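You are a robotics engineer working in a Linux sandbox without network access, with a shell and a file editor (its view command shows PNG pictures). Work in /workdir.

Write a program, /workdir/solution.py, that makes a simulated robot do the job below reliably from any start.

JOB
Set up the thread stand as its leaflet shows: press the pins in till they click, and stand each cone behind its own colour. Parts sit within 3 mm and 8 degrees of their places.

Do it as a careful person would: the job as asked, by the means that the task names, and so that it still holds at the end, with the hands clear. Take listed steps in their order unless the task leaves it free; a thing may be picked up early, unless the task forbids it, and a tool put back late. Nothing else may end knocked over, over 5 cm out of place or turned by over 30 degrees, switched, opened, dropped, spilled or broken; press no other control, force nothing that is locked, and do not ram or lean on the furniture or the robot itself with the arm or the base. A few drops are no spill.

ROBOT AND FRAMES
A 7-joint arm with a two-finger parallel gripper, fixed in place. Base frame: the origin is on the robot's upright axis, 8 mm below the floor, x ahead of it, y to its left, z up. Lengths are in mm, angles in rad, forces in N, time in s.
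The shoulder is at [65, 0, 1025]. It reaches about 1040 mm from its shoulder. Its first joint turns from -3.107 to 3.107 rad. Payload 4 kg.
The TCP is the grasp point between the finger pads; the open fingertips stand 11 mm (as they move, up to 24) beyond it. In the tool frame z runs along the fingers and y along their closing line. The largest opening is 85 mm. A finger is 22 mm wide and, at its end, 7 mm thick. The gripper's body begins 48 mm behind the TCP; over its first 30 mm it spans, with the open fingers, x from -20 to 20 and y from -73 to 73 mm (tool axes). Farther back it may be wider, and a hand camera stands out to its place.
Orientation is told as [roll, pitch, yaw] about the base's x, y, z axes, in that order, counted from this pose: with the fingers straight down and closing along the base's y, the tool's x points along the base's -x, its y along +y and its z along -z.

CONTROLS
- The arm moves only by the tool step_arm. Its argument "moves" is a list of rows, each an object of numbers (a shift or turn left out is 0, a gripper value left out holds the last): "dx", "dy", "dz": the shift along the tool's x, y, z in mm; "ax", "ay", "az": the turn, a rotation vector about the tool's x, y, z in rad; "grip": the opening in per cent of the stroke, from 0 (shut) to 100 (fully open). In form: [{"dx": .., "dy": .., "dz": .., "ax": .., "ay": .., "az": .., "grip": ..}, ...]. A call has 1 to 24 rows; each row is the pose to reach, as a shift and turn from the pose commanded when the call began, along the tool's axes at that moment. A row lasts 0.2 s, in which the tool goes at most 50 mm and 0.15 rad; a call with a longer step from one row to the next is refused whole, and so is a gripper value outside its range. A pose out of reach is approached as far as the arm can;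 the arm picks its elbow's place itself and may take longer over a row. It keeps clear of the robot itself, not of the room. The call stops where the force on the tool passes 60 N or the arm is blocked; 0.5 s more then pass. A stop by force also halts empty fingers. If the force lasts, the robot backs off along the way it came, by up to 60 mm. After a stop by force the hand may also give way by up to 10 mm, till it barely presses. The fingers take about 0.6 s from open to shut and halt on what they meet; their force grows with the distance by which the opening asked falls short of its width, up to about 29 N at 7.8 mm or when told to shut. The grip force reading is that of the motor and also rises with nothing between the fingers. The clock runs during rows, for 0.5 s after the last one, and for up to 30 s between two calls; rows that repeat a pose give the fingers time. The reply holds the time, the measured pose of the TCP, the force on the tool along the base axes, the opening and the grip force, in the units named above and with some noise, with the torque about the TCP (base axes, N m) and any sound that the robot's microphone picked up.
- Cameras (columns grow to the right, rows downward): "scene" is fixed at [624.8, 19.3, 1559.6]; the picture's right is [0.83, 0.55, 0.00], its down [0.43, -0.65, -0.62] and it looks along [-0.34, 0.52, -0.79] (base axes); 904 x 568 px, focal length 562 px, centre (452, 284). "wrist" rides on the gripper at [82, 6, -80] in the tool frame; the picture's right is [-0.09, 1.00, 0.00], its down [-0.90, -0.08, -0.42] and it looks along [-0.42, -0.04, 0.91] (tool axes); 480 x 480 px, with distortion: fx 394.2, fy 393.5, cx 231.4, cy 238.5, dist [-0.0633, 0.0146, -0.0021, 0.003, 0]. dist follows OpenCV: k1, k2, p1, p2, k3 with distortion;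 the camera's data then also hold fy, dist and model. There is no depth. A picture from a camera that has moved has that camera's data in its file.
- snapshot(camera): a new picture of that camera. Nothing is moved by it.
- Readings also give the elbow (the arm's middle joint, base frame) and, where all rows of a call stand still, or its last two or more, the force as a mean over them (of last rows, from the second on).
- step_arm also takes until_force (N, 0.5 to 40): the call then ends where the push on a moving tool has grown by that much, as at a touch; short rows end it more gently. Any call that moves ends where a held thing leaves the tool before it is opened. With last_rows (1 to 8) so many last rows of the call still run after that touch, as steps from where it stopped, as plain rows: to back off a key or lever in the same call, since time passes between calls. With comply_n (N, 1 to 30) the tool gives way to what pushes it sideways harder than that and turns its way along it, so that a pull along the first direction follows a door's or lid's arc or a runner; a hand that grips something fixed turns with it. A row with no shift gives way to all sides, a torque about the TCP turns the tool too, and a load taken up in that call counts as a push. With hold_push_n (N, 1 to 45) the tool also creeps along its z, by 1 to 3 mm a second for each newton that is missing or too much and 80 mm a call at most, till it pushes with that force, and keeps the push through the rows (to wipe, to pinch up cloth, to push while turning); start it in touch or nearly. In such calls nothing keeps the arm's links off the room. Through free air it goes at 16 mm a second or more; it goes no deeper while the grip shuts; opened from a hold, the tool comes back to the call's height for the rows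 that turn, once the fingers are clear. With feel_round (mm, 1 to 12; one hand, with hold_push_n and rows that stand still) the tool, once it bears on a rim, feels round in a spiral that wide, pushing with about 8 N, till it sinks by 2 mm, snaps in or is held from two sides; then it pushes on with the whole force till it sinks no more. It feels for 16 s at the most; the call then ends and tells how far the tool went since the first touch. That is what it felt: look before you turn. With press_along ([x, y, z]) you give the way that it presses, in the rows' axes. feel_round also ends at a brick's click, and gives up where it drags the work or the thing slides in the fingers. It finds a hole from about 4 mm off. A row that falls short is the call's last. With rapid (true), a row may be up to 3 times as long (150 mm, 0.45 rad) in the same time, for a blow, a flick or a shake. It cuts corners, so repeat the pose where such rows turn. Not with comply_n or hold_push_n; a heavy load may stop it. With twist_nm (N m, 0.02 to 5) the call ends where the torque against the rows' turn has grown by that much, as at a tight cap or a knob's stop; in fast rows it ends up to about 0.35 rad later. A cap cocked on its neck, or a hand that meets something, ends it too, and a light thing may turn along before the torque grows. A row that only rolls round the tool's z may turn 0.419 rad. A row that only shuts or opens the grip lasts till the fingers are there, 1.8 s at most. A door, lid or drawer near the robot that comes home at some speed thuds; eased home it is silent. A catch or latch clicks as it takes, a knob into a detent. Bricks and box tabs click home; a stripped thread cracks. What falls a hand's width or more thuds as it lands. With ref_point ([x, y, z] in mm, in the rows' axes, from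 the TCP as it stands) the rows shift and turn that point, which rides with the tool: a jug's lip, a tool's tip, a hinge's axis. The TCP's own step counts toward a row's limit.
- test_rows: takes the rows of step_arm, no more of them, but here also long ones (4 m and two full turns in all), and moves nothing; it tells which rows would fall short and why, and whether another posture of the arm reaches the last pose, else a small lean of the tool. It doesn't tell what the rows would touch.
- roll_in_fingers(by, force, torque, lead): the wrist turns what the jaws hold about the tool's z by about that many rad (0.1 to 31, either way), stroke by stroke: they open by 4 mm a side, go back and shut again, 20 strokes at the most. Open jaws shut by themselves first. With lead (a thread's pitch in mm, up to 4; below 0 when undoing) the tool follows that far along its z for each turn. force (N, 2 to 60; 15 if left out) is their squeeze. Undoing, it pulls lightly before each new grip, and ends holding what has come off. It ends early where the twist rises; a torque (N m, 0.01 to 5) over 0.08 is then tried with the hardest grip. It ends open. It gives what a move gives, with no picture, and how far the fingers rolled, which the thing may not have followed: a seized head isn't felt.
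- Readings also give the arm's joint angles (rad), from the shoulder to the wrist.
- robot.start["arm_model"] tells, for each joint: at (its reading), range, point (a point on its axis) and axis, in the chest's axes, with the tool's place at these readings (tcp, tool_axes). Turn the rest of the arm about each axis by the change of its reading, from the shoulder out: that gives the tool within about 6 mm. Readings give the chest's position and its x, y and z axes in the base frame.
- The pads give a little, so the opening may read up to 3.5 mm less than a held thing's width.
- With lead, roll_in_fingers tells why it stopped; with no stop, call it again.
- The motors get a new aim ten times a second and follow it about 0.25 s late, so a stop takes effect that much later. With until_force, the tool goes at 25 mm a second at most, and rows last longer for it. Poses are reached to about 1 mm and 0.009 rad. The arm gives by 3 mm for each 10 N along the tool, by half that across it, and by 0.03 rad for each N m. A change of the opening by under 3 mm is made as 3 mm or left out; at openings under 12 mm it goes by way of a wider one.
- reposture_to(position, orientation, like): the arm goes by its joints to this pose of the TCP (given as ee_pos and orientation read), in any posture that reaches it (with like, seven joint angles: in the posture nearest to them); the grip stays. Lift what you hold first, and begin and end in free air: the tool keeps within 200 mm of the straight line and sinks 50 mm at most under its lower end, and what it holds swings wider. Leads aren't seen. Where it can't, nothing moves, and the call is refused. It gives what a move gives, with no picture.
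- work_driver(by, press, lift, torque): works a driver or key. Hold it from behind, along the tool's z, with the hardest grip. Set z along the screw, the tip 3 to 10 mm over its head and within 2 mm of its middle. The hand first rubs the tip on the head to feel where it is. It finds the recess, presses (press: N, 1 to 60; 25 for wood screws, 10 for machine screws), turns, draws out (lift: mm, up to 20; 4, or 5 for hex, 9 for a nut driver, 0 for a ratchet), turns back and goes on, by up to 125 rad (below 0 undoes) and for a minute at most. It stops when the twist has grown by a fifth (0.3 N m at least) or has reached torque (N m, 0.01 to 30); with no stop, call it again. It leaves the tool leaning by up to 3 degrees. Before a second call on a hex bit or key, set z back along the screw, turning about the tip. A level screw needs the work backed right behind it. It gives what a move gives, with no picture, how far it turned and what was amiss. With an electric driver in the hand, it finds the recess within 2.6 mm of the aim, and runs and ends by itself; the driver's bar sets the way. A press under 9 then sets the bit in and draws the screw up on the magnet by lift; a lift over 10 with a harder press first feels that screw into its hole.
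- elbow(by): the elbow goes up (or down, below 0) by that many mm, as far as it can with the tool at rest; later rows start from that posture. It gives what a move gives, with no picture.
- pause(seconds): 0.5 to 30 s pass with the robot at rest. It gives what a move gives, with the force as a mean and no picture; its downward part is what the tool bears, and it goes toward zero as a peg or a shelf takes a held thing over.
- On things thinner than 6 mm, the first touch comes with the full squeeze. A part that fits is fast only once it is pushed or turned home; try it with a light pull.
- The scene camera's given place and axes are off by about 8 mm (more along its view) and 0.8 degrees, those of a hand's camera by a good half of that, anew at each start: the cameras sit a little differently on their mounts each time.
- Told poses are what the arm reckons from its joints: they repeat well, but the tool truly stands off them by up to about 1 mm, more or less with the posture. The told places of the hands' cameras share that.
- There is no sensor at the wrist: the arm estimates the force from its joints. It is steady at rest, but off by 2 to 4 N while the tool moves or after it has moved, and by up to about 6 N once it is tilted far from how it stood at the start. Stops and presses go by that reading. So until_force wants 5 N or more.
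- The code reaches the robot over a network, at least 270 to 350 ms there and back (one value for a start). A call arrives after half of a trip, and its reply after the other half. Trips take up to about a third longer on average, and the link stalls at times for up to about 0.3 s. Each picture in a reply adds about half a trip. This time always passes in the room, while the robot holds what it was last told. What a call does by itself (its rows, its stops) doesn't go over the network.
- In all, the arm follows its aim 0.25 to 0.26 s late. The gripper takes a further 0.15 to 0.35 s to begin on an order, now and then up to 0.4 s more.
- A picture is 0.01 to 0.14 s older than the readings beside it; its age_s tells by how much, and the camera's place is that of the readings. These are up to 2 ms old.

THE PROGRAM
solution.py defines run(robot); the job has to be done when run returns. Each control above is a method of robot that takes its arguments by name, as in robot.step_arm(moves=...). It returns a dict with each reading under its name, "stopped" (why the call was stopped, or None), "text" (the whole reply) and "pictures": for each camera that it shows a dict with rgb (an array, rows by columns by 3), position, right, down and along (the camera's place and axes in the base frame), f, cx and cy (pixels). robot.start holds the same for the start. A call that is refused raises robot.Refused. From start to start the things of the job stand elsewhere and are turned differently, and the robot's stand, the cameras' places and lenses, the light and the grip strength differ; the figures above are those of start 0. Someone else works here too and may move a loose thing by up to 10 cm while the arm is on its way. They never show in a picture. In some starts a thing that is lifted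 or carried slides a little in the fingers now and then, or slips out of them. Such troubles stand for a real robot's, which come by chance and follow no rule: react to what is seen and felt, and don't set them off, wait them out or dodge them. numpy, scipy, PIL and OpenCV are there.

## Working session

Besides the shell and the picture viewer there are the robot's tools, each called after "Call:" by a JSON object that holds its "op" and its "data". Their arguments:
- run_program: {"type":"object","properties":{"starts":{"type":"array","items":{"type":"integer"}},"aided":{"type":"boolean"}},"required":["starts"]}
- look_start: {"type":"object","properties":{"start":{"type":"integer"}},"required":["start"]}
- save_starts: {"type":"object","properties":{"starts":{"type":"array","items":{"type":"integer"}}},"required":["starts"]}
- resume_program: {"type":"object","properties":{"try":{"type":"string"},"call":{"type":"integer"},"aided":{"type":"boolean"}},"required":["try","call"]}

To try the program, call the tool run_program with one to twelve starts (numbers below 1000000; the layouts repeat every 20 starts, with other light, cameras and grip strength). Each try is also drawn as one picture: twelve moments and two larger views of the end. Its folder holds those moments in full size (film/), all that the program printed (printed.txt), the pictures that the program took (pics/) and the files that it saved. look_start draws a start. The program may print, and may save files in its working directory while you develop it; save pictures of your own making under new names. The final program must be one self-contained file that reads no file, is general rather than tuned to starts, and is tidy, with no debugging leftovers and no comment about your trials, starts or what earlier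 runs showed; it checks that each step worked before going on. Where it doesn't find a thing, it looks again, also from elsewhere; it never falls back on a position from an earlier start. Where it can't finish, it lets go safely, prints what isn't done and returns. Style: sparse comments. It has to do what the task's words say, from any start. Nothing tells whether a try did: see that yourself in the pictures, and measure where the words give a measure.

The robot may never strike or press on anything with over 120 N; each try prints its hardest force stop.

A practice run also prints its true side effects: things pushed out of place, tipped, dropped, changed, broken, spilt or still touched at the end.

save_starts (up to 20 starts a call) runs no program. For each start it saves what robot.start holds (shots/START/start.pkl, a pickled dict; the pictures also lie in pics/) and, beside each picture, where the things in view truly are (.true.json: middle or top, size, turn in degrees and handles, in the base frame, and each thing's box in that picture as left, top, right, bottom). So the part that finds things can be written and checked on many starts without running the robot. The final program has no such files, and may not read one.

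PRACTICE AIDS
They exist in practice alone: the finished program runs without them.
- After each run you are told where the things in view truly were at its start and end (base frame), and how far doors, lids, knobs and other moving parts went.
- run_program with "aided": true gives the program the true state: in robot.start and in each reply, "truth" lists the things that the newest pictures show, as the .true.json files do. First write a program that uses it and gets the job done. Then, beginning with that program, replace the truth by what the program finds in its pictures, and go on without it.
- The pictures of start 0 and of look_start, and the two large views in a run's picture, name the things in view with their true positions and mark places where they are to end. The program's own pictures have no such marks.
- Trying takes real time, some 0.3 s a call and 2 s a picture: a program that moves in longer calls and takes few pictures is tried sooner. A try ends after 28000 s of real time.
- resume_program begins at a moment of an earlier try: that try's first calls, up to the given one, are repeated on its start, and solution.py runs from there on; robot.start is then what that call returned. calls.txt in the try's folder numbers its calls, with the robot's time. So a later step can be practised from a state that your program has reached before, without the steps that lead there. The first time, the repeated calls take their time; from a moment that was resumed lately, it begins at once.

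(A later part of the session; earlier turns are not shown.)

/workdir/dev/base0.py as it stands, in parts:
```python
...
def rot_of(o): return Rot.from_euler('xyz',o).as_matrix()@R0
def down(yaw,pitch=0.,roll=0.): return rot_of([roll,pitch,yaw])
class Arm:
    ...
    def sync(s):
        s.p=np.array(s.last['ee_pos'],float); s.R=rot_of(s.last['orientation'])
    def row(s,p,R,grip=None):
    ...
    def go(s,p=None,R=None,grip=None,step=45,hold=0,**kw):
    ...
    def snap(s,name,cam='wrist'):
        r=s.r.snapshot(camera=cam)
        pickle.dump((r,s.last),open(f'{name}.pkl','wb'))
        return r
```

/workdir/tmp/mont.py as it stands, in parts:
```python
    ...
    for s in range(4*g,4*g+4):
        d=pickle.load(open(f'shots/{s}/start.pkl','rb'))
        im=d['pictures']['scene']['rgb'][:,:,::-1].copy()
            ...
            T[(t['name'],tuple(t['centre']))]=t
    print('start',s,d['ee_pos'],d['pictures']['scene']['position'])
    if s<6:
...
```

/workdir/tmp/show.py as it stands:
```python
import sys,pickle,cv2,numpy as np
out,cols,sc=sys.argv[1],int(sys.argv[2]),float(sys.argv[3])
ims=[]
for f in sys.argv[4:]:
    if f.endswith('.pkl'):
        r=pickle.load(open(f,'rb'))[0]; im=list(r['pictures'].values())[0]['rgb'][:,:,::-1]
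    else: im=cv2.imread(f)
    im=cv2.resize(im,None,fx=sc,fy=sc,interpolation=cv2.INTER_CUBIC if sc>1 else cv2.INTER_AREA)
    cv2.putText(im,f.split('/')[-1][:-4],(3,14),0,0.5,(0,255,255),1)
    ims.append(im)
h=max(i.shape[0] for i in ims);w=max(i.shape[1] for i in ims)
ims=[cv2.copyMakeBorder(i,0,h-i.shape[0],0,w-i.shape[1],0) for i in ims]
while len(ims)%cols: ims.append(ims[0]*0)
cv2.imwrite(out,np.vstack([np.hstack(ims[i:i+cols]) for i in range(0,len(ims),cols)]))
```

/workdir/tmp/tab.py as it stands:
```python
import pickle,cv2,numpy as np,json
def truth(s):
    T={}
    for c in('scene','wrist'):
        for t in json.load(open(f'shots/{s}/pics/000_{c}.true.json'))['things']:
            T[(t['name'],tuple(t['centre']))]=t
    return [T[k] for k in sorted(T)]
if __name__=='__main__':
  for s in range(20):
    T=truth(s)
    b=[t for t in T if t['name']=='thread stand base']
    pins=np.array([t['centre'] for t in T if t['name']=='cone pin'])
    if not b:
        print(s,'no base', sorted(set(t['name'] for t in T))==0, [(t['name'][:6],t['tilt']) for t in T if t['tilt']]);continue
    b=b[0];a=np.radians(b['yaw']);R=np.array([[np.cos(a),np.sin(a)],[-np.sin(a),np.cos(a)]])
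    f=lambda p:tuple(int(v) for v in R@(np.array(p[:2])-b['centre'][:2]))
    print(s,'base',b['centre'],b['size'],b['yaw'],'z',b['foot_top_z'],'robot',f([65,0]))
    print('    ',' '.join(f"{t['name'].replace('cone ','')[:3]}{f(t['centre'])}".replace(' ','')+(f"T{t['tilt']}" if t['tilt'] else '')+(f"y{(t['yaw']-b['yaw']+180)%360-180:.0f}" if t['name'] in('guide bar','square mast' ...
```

View /workdir/tmp/a.png

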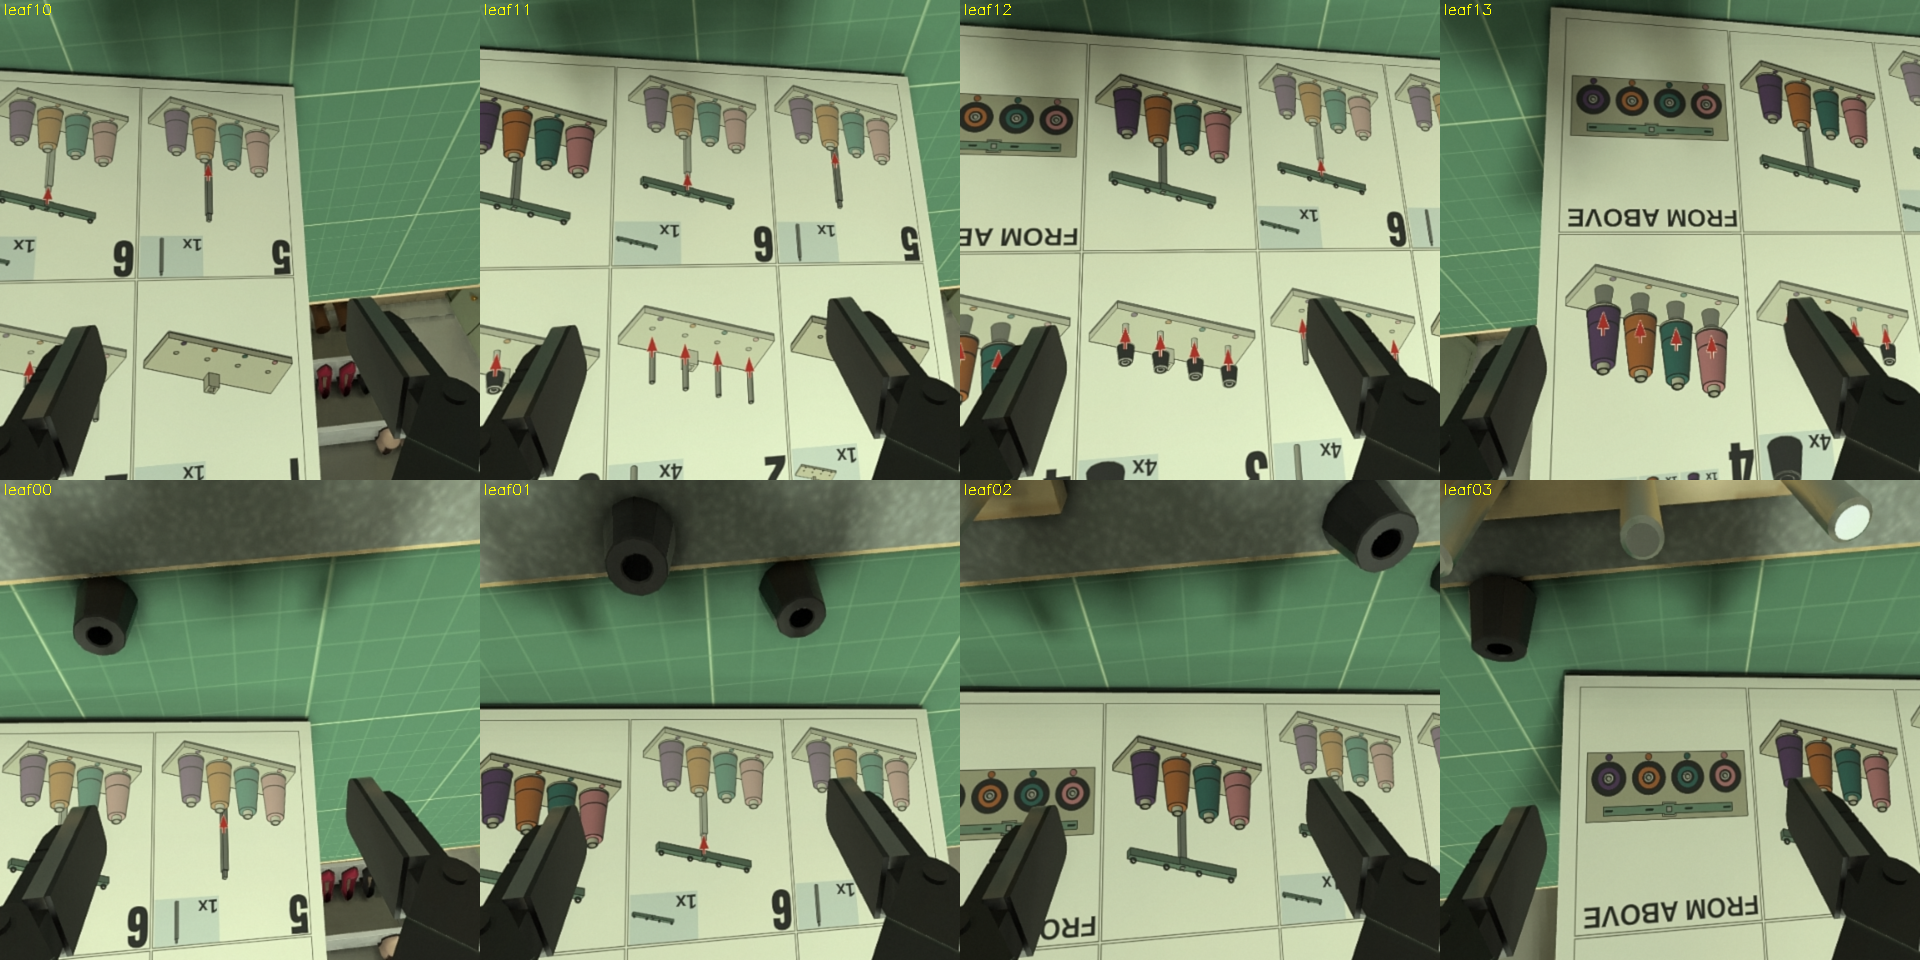

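View /workdir/tmp/b.png

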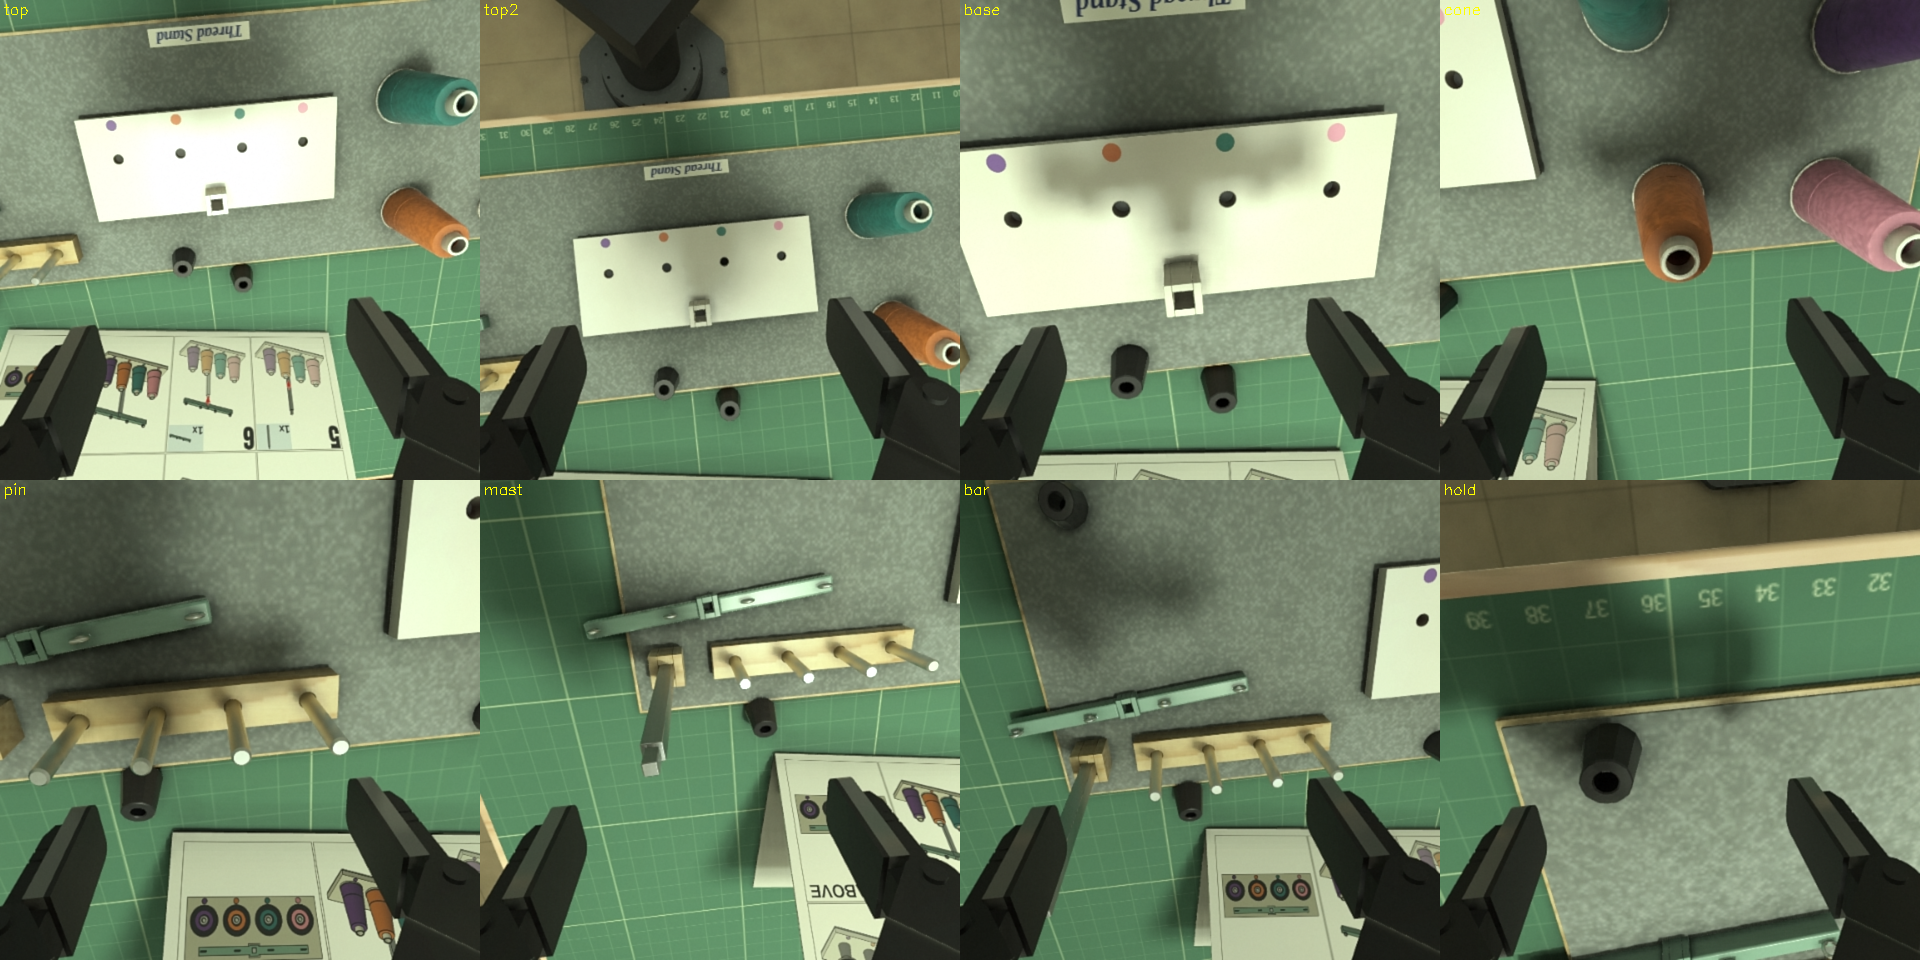

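Call:
{"op": "save_starts", "data": {"starts": [20,21,22,23,35,41,55,61,1001,5015]}}

```text
shots/20: start.pkl, pics/000_scene.true.json, pics/000_wrist.true.json
shots/21: start.pkl, pics/000_scene.true.json, pics/000_wrist.true.json
shots/22: start.pkl, pics/000_scene.true.json, pics/000_wrist.true.json
shots/23: start.pkl, pics/000_scene.true.json, pics/000_wrist.true.json
shots/35: start.pkl, pics/000_scene.true.json, pics/000_wrist.true.json
shots/41: start.pkl, pics/000_scene.true.json, pics/000_wrist.true.json
shots/55: start.pkl, pics/000_scene.true.json, pics/000_wrist.true.json
shots/61: start.pkl, pics/000_scene.true.json, pics/000_wrist.true.json
shots/1001: start.pkl, pics/000_scene.true.json, pics/000_wrist.true.json
shots/5015: start.pkl, pics/000_scene.true.json, pics/000_wrist.true.json
```

```bash
cd /workdir; cat > tmp/t2.py <<'E'
import sys;sys.path.insert(0,'tmp')
from tab import *
for s in (1,21,41,61,1001,15,35,55,5015,3,23):
    d=pickle.load(open(f'shots/{s}/start.pkl','rb'));w=d['pictures']['wrist']
    print(s,d['ee_pos'],d['pictures']['scene']['position'],(w['position']-d['ee_pos']).round(1),w['along'],w['right'],w['f'],w['rgb'].shape)
    print('    ',' '.join(f"{t['name'].replace('cone ','')[:3]}{[int(x) for x in t['centre']]}".replace(' ','') for t in truth(s) if 'pin'!=t['name'][-3:]), [t['size'] for t in truth(s) if 'bar' in t['name']])
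E
python3 tmp/t2.py; ls runs/003_start1/film
```

```text
1 [232.8, 396.8, 1000.7] [ 558.4 -514.9 1759.9] [-83.2   2.2  83.5] [ 0.399   0.0269 -0.9165] [0.0813 0.9946 0.0646] 361.9 (480, 480, 3)
     hol[418,557,760] hol[440,485,767] hol[493,101,767] hol[636,328,764] gui[589,222,766] ora[231,650,806] pin[153,740,806] pur[68,670,806] squ[650,226,842] tea[151,551,806] thr[325,438,775] thr[325,438,763] [[207.0, 17.0, 26.0]]
21 [459.1, -27.1, 1080.9] [-328.6  762.9 1437.2] [-74.7  -1.9  80. ] [ 0.4435 -0.0066 -0.8963] [-0.0108  0.9999 -0.0126] 395.4 (480, 480, 3)
     hol[418,557,760] hol[440,485,767] hol[493,101,767] hol[636,328,764] gui[589,222,766] ora[231,650,806] pin[153,740,806] pur[68,670,806] squ[650,226,842] tea[151,551,806] [[207.0, 17.0, 26.0]]
41 [412.6, 125.1, 1083.7] [-570.4  772.8 1720.1] [-79.2   5.   80.5] [ 0.4805 -0.0626 -0.8747] [-0.0595  0.9928 -0.1037] 310.2 (480, 480, 3)
     hol[418,557,760] hol[440,485,767] hol[493,101,767] hol[636,327,764] gui[589,222,766] ora[231,650,806] pin[153,740,806] pur[68,670,806] squ[650,226,842] tea[151,551,806] [[207.0, 17.0, 26.0]]
61 [433.4, 184.0, 1022.6] [-289.4  612.  1555.6] [-81.8   2.3  83.2] [ 0.4748 -0.0108 -0.8801] [-0.0022  0.9999 -0.0135] 391.7 (480, 480, 3)
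     hol[418,557,760] hol[440,485,767] hol[493,101,767] hol[636,327,764] gui[589,222,766] ora[231,650,806] pin[153,740,806] pur[68,670,806] squ[650,226,842] tea[151,551,806] thr[325,438,775] thr[325,438,763] [[207.0, 17.0, 26.0]]
1001 [347.7, 305.9, 1002.2] [-188.   797.1 1545.7] [-80.9  -4.9  80. ] [ 0.4035 -0.0641 -0.9128] [ 0.1021  0.9944 -0.0248] 314.2 (480, 480, 3)
     hol[418,557,760] hol[440,485,767] hol[493,101,767] hol[636,327,764] gui[589,222,766] ora[231,650,806] pin[153,740,806] pur[68,670,806] squ[650,226,842] tea[151,551,806] thr[325,438,775] thr[325,438,763] [[207.0, 17.0, 26.0]]
15 [373.1, 354.6, 1035.7] [-378.5  621.8 1591.3] [-81.8   5.3  83.5] [ 0.395  -0.0238 -0.9183] [ 0.0417  0.9991 -0.0079] 371.6 (480, 480, 3)
     hol[324,617,761] hol[411,534,761] hol[479,302,768] hol[597,379,764] gui[518,182,759] ora[106,668,805] pin[-10,778,805] pur[-45,672,805] squ[543,344,840] tea[48,603,805] thr[229,494,776] thr[229,494,764] [[200.0, 17.0, 25.0]]
35 [295.9, 352.0, 1044.9] [-751.   928.  1566.8] [-75.4  -5.   78.5] [ 0.4845  0.0113 -0.8747] [-0.0011  0.9999  0.0124] 366.2 (480, 480, 3)
     hol[324,617,761] hol[411,534,761] hol[479,302,768] hol[597,379,764] gui[519,181,762] ora[106,668,805] pin[-10,778,805] pur[-45,672,805] squ[543,344,840] tea[48,603,805] thr[229,494,776] thr[229,494,764] [[200.0, 17.0, 25.0]]
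55 [169.3, 407.0, 996.1] [ 283.5 -221.9 1539.6] [-81.    0.8  79.5] [ 0.4047 -0.0364 -0.9138] [-0.035   0.9979 -0.0552] 367.3 (480, 480, 3)
     hol[324,617,761] hol[411,534,761] hol[479,301,768] hol[597,379,764] gui[518,181,759] ora[107,668,805] pin[-10,778,805] pur[-45,672,805] squ[543,344,840] tea[49,603,805] thr[230,494,776] thr[229,494,764] [[200.0, 17.0, 25.0]]
5015 [101.4, 362.2, 1103.6] [ 603.7 -584.9 1547. ] [-82.9  -2.   82.6] [ 0.4321  0.0242 -0.9015] [-0.0666  0.9978 -0.0052] 349.4 (480, 480, 3)
     hol[324,617,761] hol[411,534,761] hol[479,302,768] hol[597,379,764] gui[519,181,762] ora[106,668,805] pin[-10,778,805] pur[-45,672,805] squ[543,344,840] tea[48,603,805] thr[229,494,776] thr[229,494,764] [[200.0, 17.0, 25.0]]
3 [471.0, 270.6, 1007.7] [ 104.7 -643.8 1779.8] [-77.7   4.4  81.4] [ 0.4979  0.0295 -0.8668] [-0.0562  0.9984  0.0016] 319.9 (480, 480, 3)
     hol[414,136,770] hol[577,-73,770] hol[652,105,770] hol[655,-144,770] gui[408,10,769] ora[584,475,810] pin[569,599,810] pur[470,578,810] squ[626,-123,847] tea[444,491,810] thr[522,261,778] thr[522,261,766] [[212.0, 18.0, 26.0]]
23 [522.1, -96.2, 1023.2] [ 102.1  938.1 1922.9] [-83.3   7.1  78.3] [ 0.3746 -0.0415 -0.9262] [ 0.0401  0.9988 -0.0285] 387.2 (480, 480, 3)
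     hol[414,136,770] hol[577,-73,770] hol[652,105,770] hol[655,-144,770] gui[408,10,769] ora[584,475,810] pin[569,599,810] pur[470,578,810] squ[626,-123,847] tea[444,491,810] thr[522,261,778] thr[522,261,766] [[212.0, 18.0, 26.0]]
00_0s.png
01_5s.png
02_10s.png
03_17s.png
04_22s.png
05_29s.png
06_44s.png
07_49s.png
08_56s.png
09_62s.png
10_71s.png
11_71s.png
```

View /workdir/runs/003_start1/film.png

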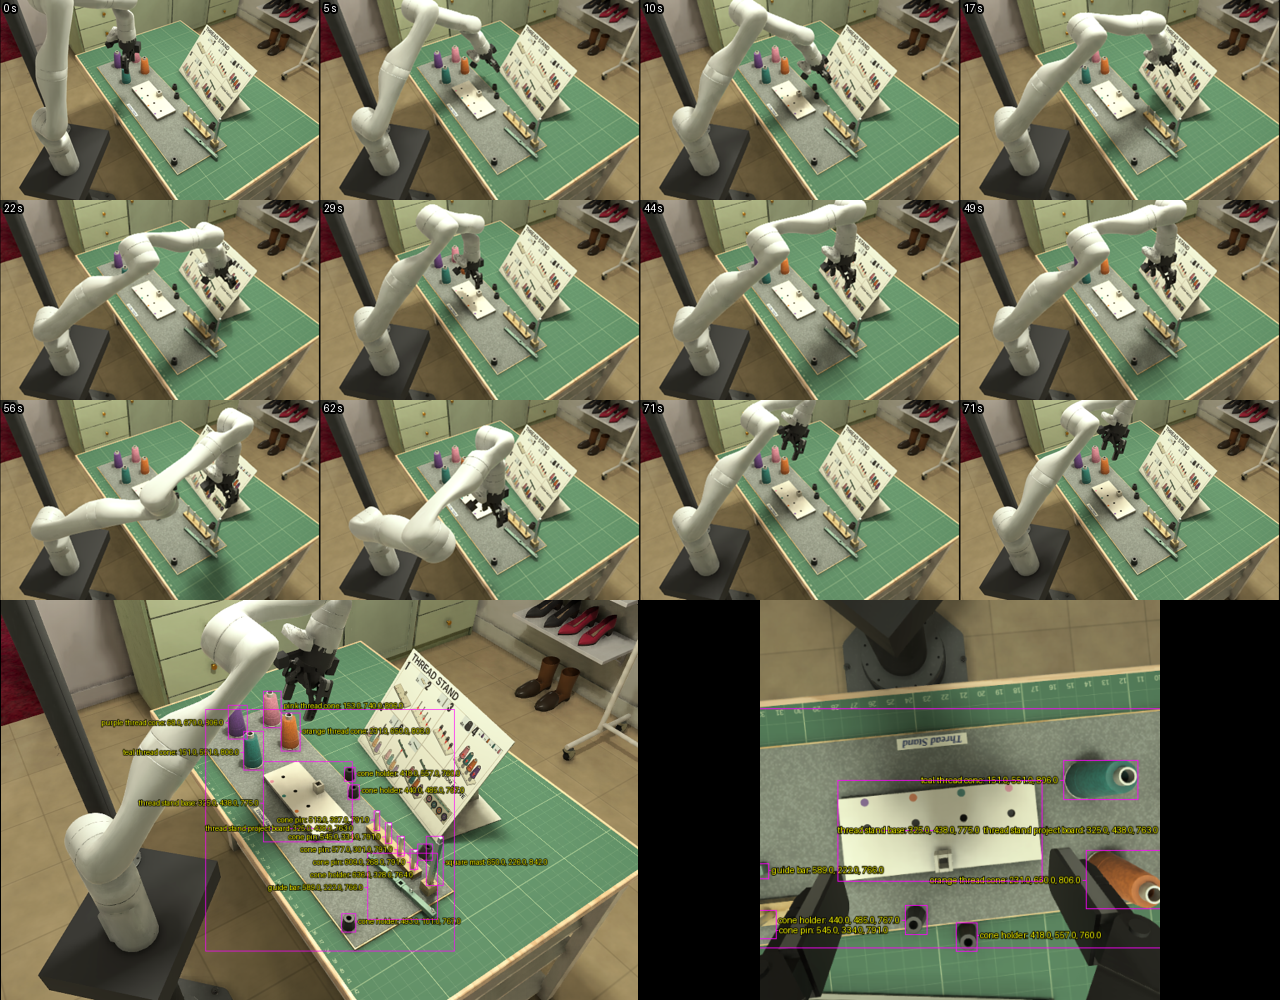

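```bash
cd /workdir; cat > dev/ex2.py <<'E'
Z=np.array([0,0,1.])
def run(robot):
    A=Arm(robot)
    T=robot.start['truth']
    pickle.dump(robot.start,open('start.pkl','wb'))
    w=robot.start['pictures']['wrist']
    cp=A.R.T@(w['position']-A.p); al=A.R.T@(w['along']-0.1*w['down'])
    def look(name,t,d,yaw,pitch=0,roll=0):
        R=down(yaw,pitch,roll); A.go(t-R@(cp+al*d),R,hold=1); A.snap(name)
    pins=np.array([t['centre'] for t in T if t['name']=='cone pin'])
    z=[t for t in T if t['name']=='cone pin'][0]['foot_top_z'][0]
    u=pins[-1]-pins[0]; s=np.linalg.norm(u)/138; u/=np.linalg.norm(u); v=np.cross(Z,u); a=np.arctan2(u[1],u[0])
    c=pins[0]-u*181.6*s-v*86*s; c[2]=z
    print(c,a,s)
    A.go(c+Z*280,down(a))
    k=0
    for dy,p,r,d in ((0,.43,0,300),(0,0,0,300),(0,0.3,.4,280),(0,0.3,-.4,280),(0.7,0,0,260),(-1.57,0,0,240),(-1.57,.43,0,220),(-1.57,.8,0,240),(-2.4,0,0,260),(-3.14,0,0,300),(-3.14,.43,0,300),(-4,0,0,280)):
        look(f'cal{k:02d}',c+Z*12,d,a+dy,p,r); k+=1
    for i,x in enumerate((-280,-120,40,200,360)):
        look(f'sur{i}',c+u*x,400,a-1.57,0.3)
    look('sur5',c+u*330,400,a-1.57,0.6)
    look('sur6',c+u*330,400,a-3.14,0.2)
    look('sur7',c+u*330,400,a,0.2)
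    sc=robot.start['pictures']['scene']
    if abs(sc['position'][0]-624.8)<1:
        for i in range(4):
            R=np.array([-sc['right'],sc['along'],sc['down']]).T@Rot.from_euler('z',i*np.pi/2).as_matrix()
            r=A.go(sc['position']+sc['along']*450+sc['down']*80,R,grip=100,hold=3); print(r['ee_pos'],A.p,r['joint angles'])
            A.snap(f'hand{i}','scene')
            if i%2:
                A.go(grip=12,hold=5);A.snap(f'handc{i}','scene')
E
cat dev/base0.py dev/ex2.py > solution.py
```

```text
(no output)
```

Call:
{"op": "run_program", "data": {"starts": [0,35,3,8,10,41], "aided": true}}

```text
start 0: the program ran to its end; ended at 95 s after 53 calls; force stops 0; side effects: none; picture: runs/005_start0/film.png
truly, at the start (base frame, mm): cone holder middle [179.0, 503.0, 770.0], turned -151.0 degrees; pink thread cone middle [90.0, 840.0, 807.0], turned 155.0 degrees; cone holder middle [305.0, 661.0, 770.0], turned 97.0 degrees; teal thread cone middle [101.0, 687.0, 807.0], turned 127.0 degrees; cone holder middle [574.0, 470.0, 766.0], turned 94.0 degrees; orange thread cone middle [179.0, 741.0, 807.0], turned 145.0 degrees; cone holder middle [531.0, 372.0, 770.0], turned 50.0 degrees; purple thread cone middle [29.0, 745.0, 807.0], turned -81.0 degrees; square mast middle [588.0, 346.0, 842.0], turned -28.0 degrees; guide bar middle [438.0, 275.0, 768.0], turned -4.0 degrees; cone pin middle [466.0, 496.0, 793.0], turned 55.0 degrees; cone pin middle [498.0, 465.0, 793.0], turned 26.0 degrees; cone pin middle [529.0, 434.0, 793.0], turned -31.0 degrees; cone pin middle [561.0, 402.0, 793.0], turned 9.0 degrees
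truly, at the end (base frame, mm): pink thread cone middle [90.0, 840.0, 807.0], turned 155.0 degrees; cone holder middle [305.0, 661.0, 770.0], turned 97.0 degrees; teal thread cone middle [101.0, 687.0, 807.0], turned 127.0 degrees; cone holder middle [574.0, 470.0, 766.0], turned 94.0 degrees; orange thread cone middle [179.0, 741.0, 807.0], turned 145.0 degrees; cone holder middle [531.0, 372.0, 770.0], turned 50.0 degrees; square mast middle [588.0, 346.0, 842.0], turned -28.0 degrees; guide bar middle [438.0, 275.0, 768.0], turned -4.0 degrees; cone pin middle [466.0, 496.0, 793.0], turned 55.0 degrees; cone pin middle [498.0, 465.0, 793.0], turned 26.0 degrees; cone pin middle [529.0, 434.0, 793.0], turned -31.0 degrees; cone pin middle [561.0, 402.0, 793.0], turned 9.0 degrees
[282.4057971  560.49565217 756.        ] -0.7801072074790476 0.9684424078552597
[462.6, 165.0, 1137.1] [ 505.406  198.939 1156.65 ] [0.454, 0.436, -0.733, 1.496, 1.033, 1.829, 2.438]
[463.6, 164.8, 1136.6] [ 505.406  198.939 1156.65 ] [0.593, 0.391, -0.503, 1.499, 0.963, 1.751, 0.925]
[463.2, 164.6, 1137.0] [ 505.406  198.939 1156.65 ] [0.737, 0.361, -0.288, 1.504, 0.906, 1.688, -0.6]
[463.3, 164.7, 1136.9] [ 505.406  198.939 1156.65 ] [0.881, 0.347, -0.08, 1.508, 0.852, 1.637, -2.124]

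start 35: the program ran to its end; ended at 68 s after 41 calls; force stops 0; side effects: none; picture: runs/005_start35/film.png
truly, at the start (base frame, mm): cone holder middle [324.0, 617.0, 761.0], turned 60.0 degrees; pink thread cone middle [-10.0, 778.0, 805.0], turned 151.0 degrees; cone holder middle [411.0, 534.0, 761.0], turned -36.0 degrees; teal thread cone middle [48.0, 603.0, 805.0], turned -171.0 degrees; cone holder middle [597.0, 379.0, 764.0], turned -116.0 degrees; orange thread cone middle [106.0, 668.0, 805.0], turned -52.0 degrees; cone holder middle [479.0, 302.0, 768.0], turned 177.0 degrees; purple thread cone middle [-45.0, 672.0, 805.0], turned 69.0 degrees; square mast middle [543.0, 344.0, 840.0], turned 153.0 degrees; guide bar middle [519.0, 181.0, 762.0], turned -122.0 degrees; cone pin middle [418.0, 447.0, 791.0], turned 78.0 degrees; cone pin middle [453.0, 419.0, 791.0], turned -87.0 degrees; cone pin middle [487.0, 391.0, 791.0], turned 96.0 degrees; cone pin middle [522.0, 363.0, 791.0], turned 44.0 degrees; thread stand base middle [229.0, 494.0, 776.0], turned -39.0 degrees; thread stand project board middle [229.0, 494.0, 764.0], turned -39.0 degrees
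truly, at the end (base frame, mm): cone holder middle [324.0, 617.0, 761.0], turned 60.0 degrees; pink thread cone middle [-10.0, 778.0, 805.0], turned 151.0 degrees; cone holder middle [411.0, 534.0, 761.0], turned -36.0 degrees; teal thread cone middle [48.0, 603.0, 805.0], turned -171.0 degrees; cone holder middle [597.0, 379.0, 764.0], turned -116.0 degrees; orange thread cone middle [106.0, 668.0, 805.0], turned -52.0 degrees; cone holder middle [479.0, 302.0, 768.0], turned 177.0 degrees; purple thread cone middle [-45.0, 672.0, 805.0], turned 69.0 degrees; square mast middle [543.0, 344.0, 840.0], turned 153.0 degrees; guide bar middle [519.0, 181.0, 762.0], turned -122.0 degrees; cone pin middle [418.0, 447.0, 791.0], turned 78.0 degrees; cone pin middle [453.0, 419.0, 791.0], turned -87.0 degrees; cone pin middle [487.0, 391.0, 791.0], turned 96.0 degrees; cone pin middle [522.0, 363.0, 791.0], turned 44.0 degrees; thread stand project board middle [229.0, 494.0, 764.0], turned -39.0 degrees; thread stand base middle [229.0, 494.0, 776.0], turned -39.0 degrees
[228.7942029  492.72753623 754.        ] -0.6794138054078483 0.9687405778010668

start 3: the program ran to its end; ended at 65 s after 41 calls; force stops 0; side effects: none; picture: runs/005_start3/film.png
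truly, at the start (base frame, mm): cone holder middle [414.0, 136.0, 770.0], turned 158.0 degrees; pink thread cone middle [569.0, 599.0, 810.0], turned -37.0 degrees; cone holder middle [652.0, 105.0, 770.0], turned -27.0 degrees; teal thread cone middle [444.0, 491.0, 810.0], turned 105.0 degrees; cone holder middle [655.0, -144.0, 770.0], turned -111.0 degrees; orange thread cone middle [584.0, 475.0, 810.0], turned 14.0 degrees; cone holder middle [577.0, -73.0, 770.0], turned -108.0 degrees; purple thread cone middle [470.0, 578.0, 810.0], turned 2.0 degrees; square mast middle [626.0, -123.0, 847.0], turned 92.0 degrees; guide bar middle [408.0, 10.0, 769.0], turned -154.0 degrees; cone pin middle [618.0, 78.0, 795.0], turned -57.0 degrees; cone pin middle [620.0, 31.0, 795.0], turned -121.0 degrees; cone pin middle [622.0, -16.0, 795.0], turned 70.0 degrees; cone pin middle [624.0, -63.0, 795.0], turned 129.0 degrees; thread stand base middle [522.0, 261.0, 778.0], turned -88.0 degrees; thread stand project board middle [522.0, 261.0, 766.0], turned -88.0 degrees
truly, at the end (base frame, mm): cone holder middle [414.0, 136.0, 770.0], turned 158.0 degrees; pink thread cone middle [569.0, 599.0, 810.0], turned -37.0 degrees; cone holder middle [652.0, 105.0, 770.0], turned -27.0 degrees; teal thread cone middle [444.0, 491.0, 810.0], turned 105.0 degrees; cone holder middle [655.0, -144.0, 770.0], turned -111.0 degrees; orange thread cone middle [584.0, 475.0, 810.0], turned 14.0 degrees; cone holder middle [577.0, -73.0, 770.0], turned -108.0 degrees; purple thread cone middle [470.0, 578.0, 810.0], turned 2.0 degrees; square mast middle [626.0, -123.0, 847.0], turned 92.0 degrees; guide bar middle [408.0, 10.0, 769.0], turned -154.0 degrees; cone pin middle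 [618.0, 78.0, 795.0], turned -57.0 degrees; cone pin middle [620.0, 31.0, 795.0], turned -121.0 degrees; cone pin middle [622.0, -16.0, 795.0], turned 70.0 degrees; cone pin middle [624.0, -63.0, 795.0], turned 129.0 degrees; thread stand project board middle [522.0, 261.0, 766.0], turned -88.0 degrees; thread stand base middle [522.0, 261.0, 778.0], turned -88.0 degrees
[522.23478261 259.80869565 756.        ] -1.5282687921751124 1.0226637814207893

start 8: the program ran to its end; ended at 65 s after 41 calls; force stops 0; side effects: none; picture: runs/005_start8/film.png
truly, at the start (base frame, mm): cone holder middle [522.0, 551.0, 748.0], turned -79.0 degrees; pink thread cone middle [204.0, 791.0, 796.0], turned 50.0 degrees; cone holder middle [464.0, 519.0, 756.0], turned -128.0 degrees; teal thread cone middle [194.0, 637.0, 796.0], turned -158.0 degrees; cone holder middle [591.0, 166.0, 756.0], turned 81.0 degrees; orange thread cone middle [297.0, 703.0, 796.0], turned 108.0 degrees; cone holder middle [558.0, 274.0, 756.0], turned 13.0 degrees; purple thread cone middle [142.0, 737.0, 796.0], turned -89.0 degrees; square mast middle [670.0, 239.0, 833.0], turned 131.0 degrees; guide bar middle [464.0, 164.0, 754.0], turned -102.0 degrees; cone pin middle [565.0, 398.0, 781.0], turned -20.0 degrees; cone pin middle [595.0, 361.0, 781.0], turned -86.0 degrees; cone pin middle [626.0, 325.0, 781.0], turned -22.0 degrees; cone pin middle [656.0, 288.0, 781.0], turned -125.0 degrees; thread stand base middle [375.0, 486.0, 764.0], turned -50.0 degrees; thread stand project board middle [375.0, 486.0, 752.0], turned -50.0 degrees
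truly, at the end (base frame, mm): cone holder middle [522.0, 551.0, 748.0], turned -79.0 degrees; pink thread cone middle [204.0, 791.0, 796.0], turned 50.0 degrees; cone holder middle [464.0, 519.0, 756.0], turned -128.0 degrees; teal thread cone middle [194.0, 637.0, 796.0], turned -158.0 degrees; cone holder middle [591.0, 166.0, 756.0], turned 81.0 degrees; orange thread cone middle [297.0, 703.0, 796.0], turned 108.0 degrees; cone holder middle [558.0, 274.0, 756.0], turned 13.0 degrees; purple thread cone middle [142.0, 737.0, 796.0], turned -89.0 degrees; square mast middle [670.0, 239.0, 833.0], turned 131.0 degrees; guide bar middle [464.0, 164.0, 754.0], turned -102.0 degrees; cone pin middle [565.0, 398.0, 781.0], turned -20.0 degrees; cone pin middle [595.0, 361.0, 781.0], turned -86.0 degrees; cone pin middle [626.0, 325.0, 781.0], turned -22.0 degrees; cone pin middle [656.0, 288.0, 781.0], turned -125.0 degrees; thread stand project board middle [375.0, 486.0, 752.0], turned -50.0 degrees; thread stand base middle [375.0, 486.0, 764.0], turned -50.0 degrees
[376.69855072 486.04347826 741.        ] -0.8796454791546602 1.0345075345832098

start 10: the program ran to its end; ended at 70 s after 41 calls; force stops 0; side effects: none; picture: runs/005_start10/film.png
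truly, at the start (base frame, mm): cone holder middle [272.0, 501.0, 757.0], turned -158.0 degrees; pink thread cone middle [222.0, 849.0, 795.0], turned -23.0 degrees; cone holder middle [321.0, 445.0, 757.0], turned 12.0 degrees; teal thread cone middle [203.0, 678.0, 795.0], turned -31.0 degrees; cone holder middle [664.0, 406.0, 757.0], turned -67.0 degrees; orange thread cone middle [302.0, 750.0, 795.0], turned -30.0 degrees; cone holder middle [611.0, 302.0, 757.0], turned 90.0 degrees; purple thread cone middle [129.0, 764.0, 795.0], turned -60.0 degrees; square mast middle [657.0, 325.0, 831.0], turned 146.0 degrees; guide bar middle [462.0, 260.0, 755.0], turned -180.0 degrees; cone pin middle [557.0, 465.0, 780.0], turned 173.0 degrees; cone pin middle [586.0, 430.0, 780.0], turned 68.0 degrees; cone pin middle [615.0, 395.0, 780.0], turned 88.0 degrees; cone pin middle [644.0, 360.0, 780.0], turned 3.0 degrees; thread stand base middle [377.0, 549.0, 764.0], turned -50.0 degrees; thread stand project board middle [377.0, 549.0, 753.0], turned -50.0 degrees
truly, at the end (base frame, mm): pink thread cone middle [222.0, 849.0, 795.0], turned -23.0 degrees; cone holder middle [321.0, 445.0, 757.0], turned 12.0 degrees; teal thread cone middle [203.0, 678.0, 795.0], turned -31.0 degrees; cone holder middle [664.0, 406.0, 757.0], turned -67.0 degrees; orange thread cone middle [302.0, 750.0, 795.0], turned -30.0 degrees; cone holder middle [611.0, 302.0, 757.0], turned 90.0 degrees; purple thread cone middle [129.0, 764.0, 795.0], turned -60.0 degrees; square mast middle [657.0, 325.0, 831.0], turned 146.0 degrees; guide bar middle [462.0, 260.0, 755.0], turned -180.0 degrees; cone pin middle [557.0, 465.0, 780.0], turned 173.0 degrees; cone pin middle [586.0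, 430.0, 780.0], turned 68.0 degrees; cone pin middle [615.0, 395.0, 780.0], turned 88.0 degrees; cone pin middle [644.0, 360.0, 780.0], turned 3.0 degrees; thread stand project board middle [377.0, 549.0, 753.0], turned -50.0 degrees; thread stand base middle [377.0, 549.0, 764.0], turned -50.0 degrees
[377.07826087 548.95652174 743.        ] -0.8788749445560378 0.9881146241185663

start 41: the program ran to its end; ended at 69 s after 41 calls; force stops 0; side effects: none; picture: runs/005_start41/film.png
truly, at the start (base frame, mm): cone holder middle [418.0, 557.0, 760.0], turned 44.0 degrees; pink thread cone middle [153.0, 740.0, 806.0], turned 163.0 degrees; cone holder middle [440.0, 485.0, 767.0], turned 132.0 degrees; teal thread cone middle [151.0, 551.0, 806.0], turned 37.0 degrees; cone holder middle [636.0, 327.0, 764.0], turned -2.0 degrees; orange thread cone middle [231.0, 650.0, 806.0], turned -70.0 degrees; cone holder middle [493.0, 101.0, 767.0], turned -104.0 degrees; purple thread cone middle [68.0, 670.0, 806.0], turned -99.0 degrees; square mast middle [650.0, 226.0, 842.0], turned -43.0 degrees; guide bar middle [589.0, 222.0, 766.0], turned -40.0 degrees; cone pin middle [513.0, 367.0, 791.0], turned -26.0 degrees; cone pin middle [545.0, 334.0, 791.0], turned 137.0 degrees; cone pin middle [577.0, 301.0, 791.0], turned -142.0 degrees; cone pin middle [609.0, 268.0, 791.0], turned 10.0 degrees
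truly, at the end (base frame, mm): cone holder middle [418.0, 557.0, 760.0], turned 44.0 degrees; pink thread cone middle [153.0, 740.0, 806.0], turned 163.0 degrees; cone holder middle [440.0, 485.0, 767.0], turned 132.0 degrees; teal thread cone middle [151.0, 551.0, 806.0], turned 37.0 degrees; cone holder middle [636.0, 327.0, 764.0], turned -2.0 degrees; orange thread cone middle [231.0, 650.0, 806.0], turned -70.0 degrees; cone holder middle [493.0, 101.0, 767.0], turned -104.0 degrees; purple thread cone middle [68.0, 670.0, 806.0], turned -99.0 degrees; square mast middle [650.0, 226.0, 842.0], turned -43.0 degrees; guide bar middle [589.0, 222.0, 766.0], turned -40.0 degrees; cone pin middle [513.0, 367.0, 791.0], turned -26.0 degrees; cone pin middle [545.0, 334.0, 791.0], turned 137.0 degrees; cone pin middle [577.0, 301.0, 791.0], turned -142.0 degrees; cone pin middle [609.0, 268.0, 791.0], turned 10.0 degrees; thread stand project board middle [325.0, 438.0, 763.0], turned -46.0 degrees; thread stand base middle [325.0, 438.0, 775.0], turned -46.0 degrees
[324.97391304 437.45217391 753.        ] -0.8007815651780434 0.9992908638748872
```

```bash
cd /workdir; cat > tmp/hand.py <<'E'
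import sys;sys.path.insert(0,'dev')
from base0 import *
ims=[]
for n in ('hand0','hand1','hand2','hand3','handc1','handc3'):
    r,l=pickle.load(open(f'runs/005_start0/{n}.pkl','rb'));c=r['pictures']['scene']
    p=np.array(l['ee_pos']);R=rot_of(l['orientation'])
    ax=0 if abs(R[:,0]@c['along'])<0.5 else 1
    k=2.0
    a,z=np.meshgrid(np.arange(-140,140,1/k),np.arange(-230,50,1/k))
    P=p+a[...,None]*R[:,ax]+z[...,None]*R[:,2]-c['position']
    x=c['cx']+c['f']*(P@c['right'])/(P@c['along']);y=c['cy']+c['f']*(P@c['down'])/(P@c['along'])
    im=cv2.remap(c['rgb'][:,:,::-1].copy(),x.astype('f4'),y.astype('f4'),cv2.INTER_CUBIC)
    im=(255*(im/255.)**0.6).astype('u1')
    for g in range(-120,140,20):
        cv2.putText(im,str(g),(int((g+140)*k)-12,555),0,0.35,(0,255,255),1)
        for h in range(-220,50,20):
            cv2.circle(im,(int((g+140)*k),int((h+230)*k)),1,(0,255,255) if g and h else (0,0,255),-1)
    for h in range(-220,50,20): cv2.putText(im,str(h),(0,int((h+230)*k)+3),0,0.35,(0,255,255),1)
    cv2.putText(im,'xy'[ax],(540,20),0,0.7,(0,255,255),1)
    ims.append(im)
cv2.imwrite('tmp/a.png',np.vstack([np.hstack([ims[0],ims[1],ims[4]]),np.hstack([ims[2],ims[3],ims[5]])]))
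E
python3 tmp/hand.py; R=runs/005_start35; python3 tmp/show.py tmp/b.png 5 0.8 $R/cal*.pkl $R/sur*.pkl
```

```text
(no output)
```

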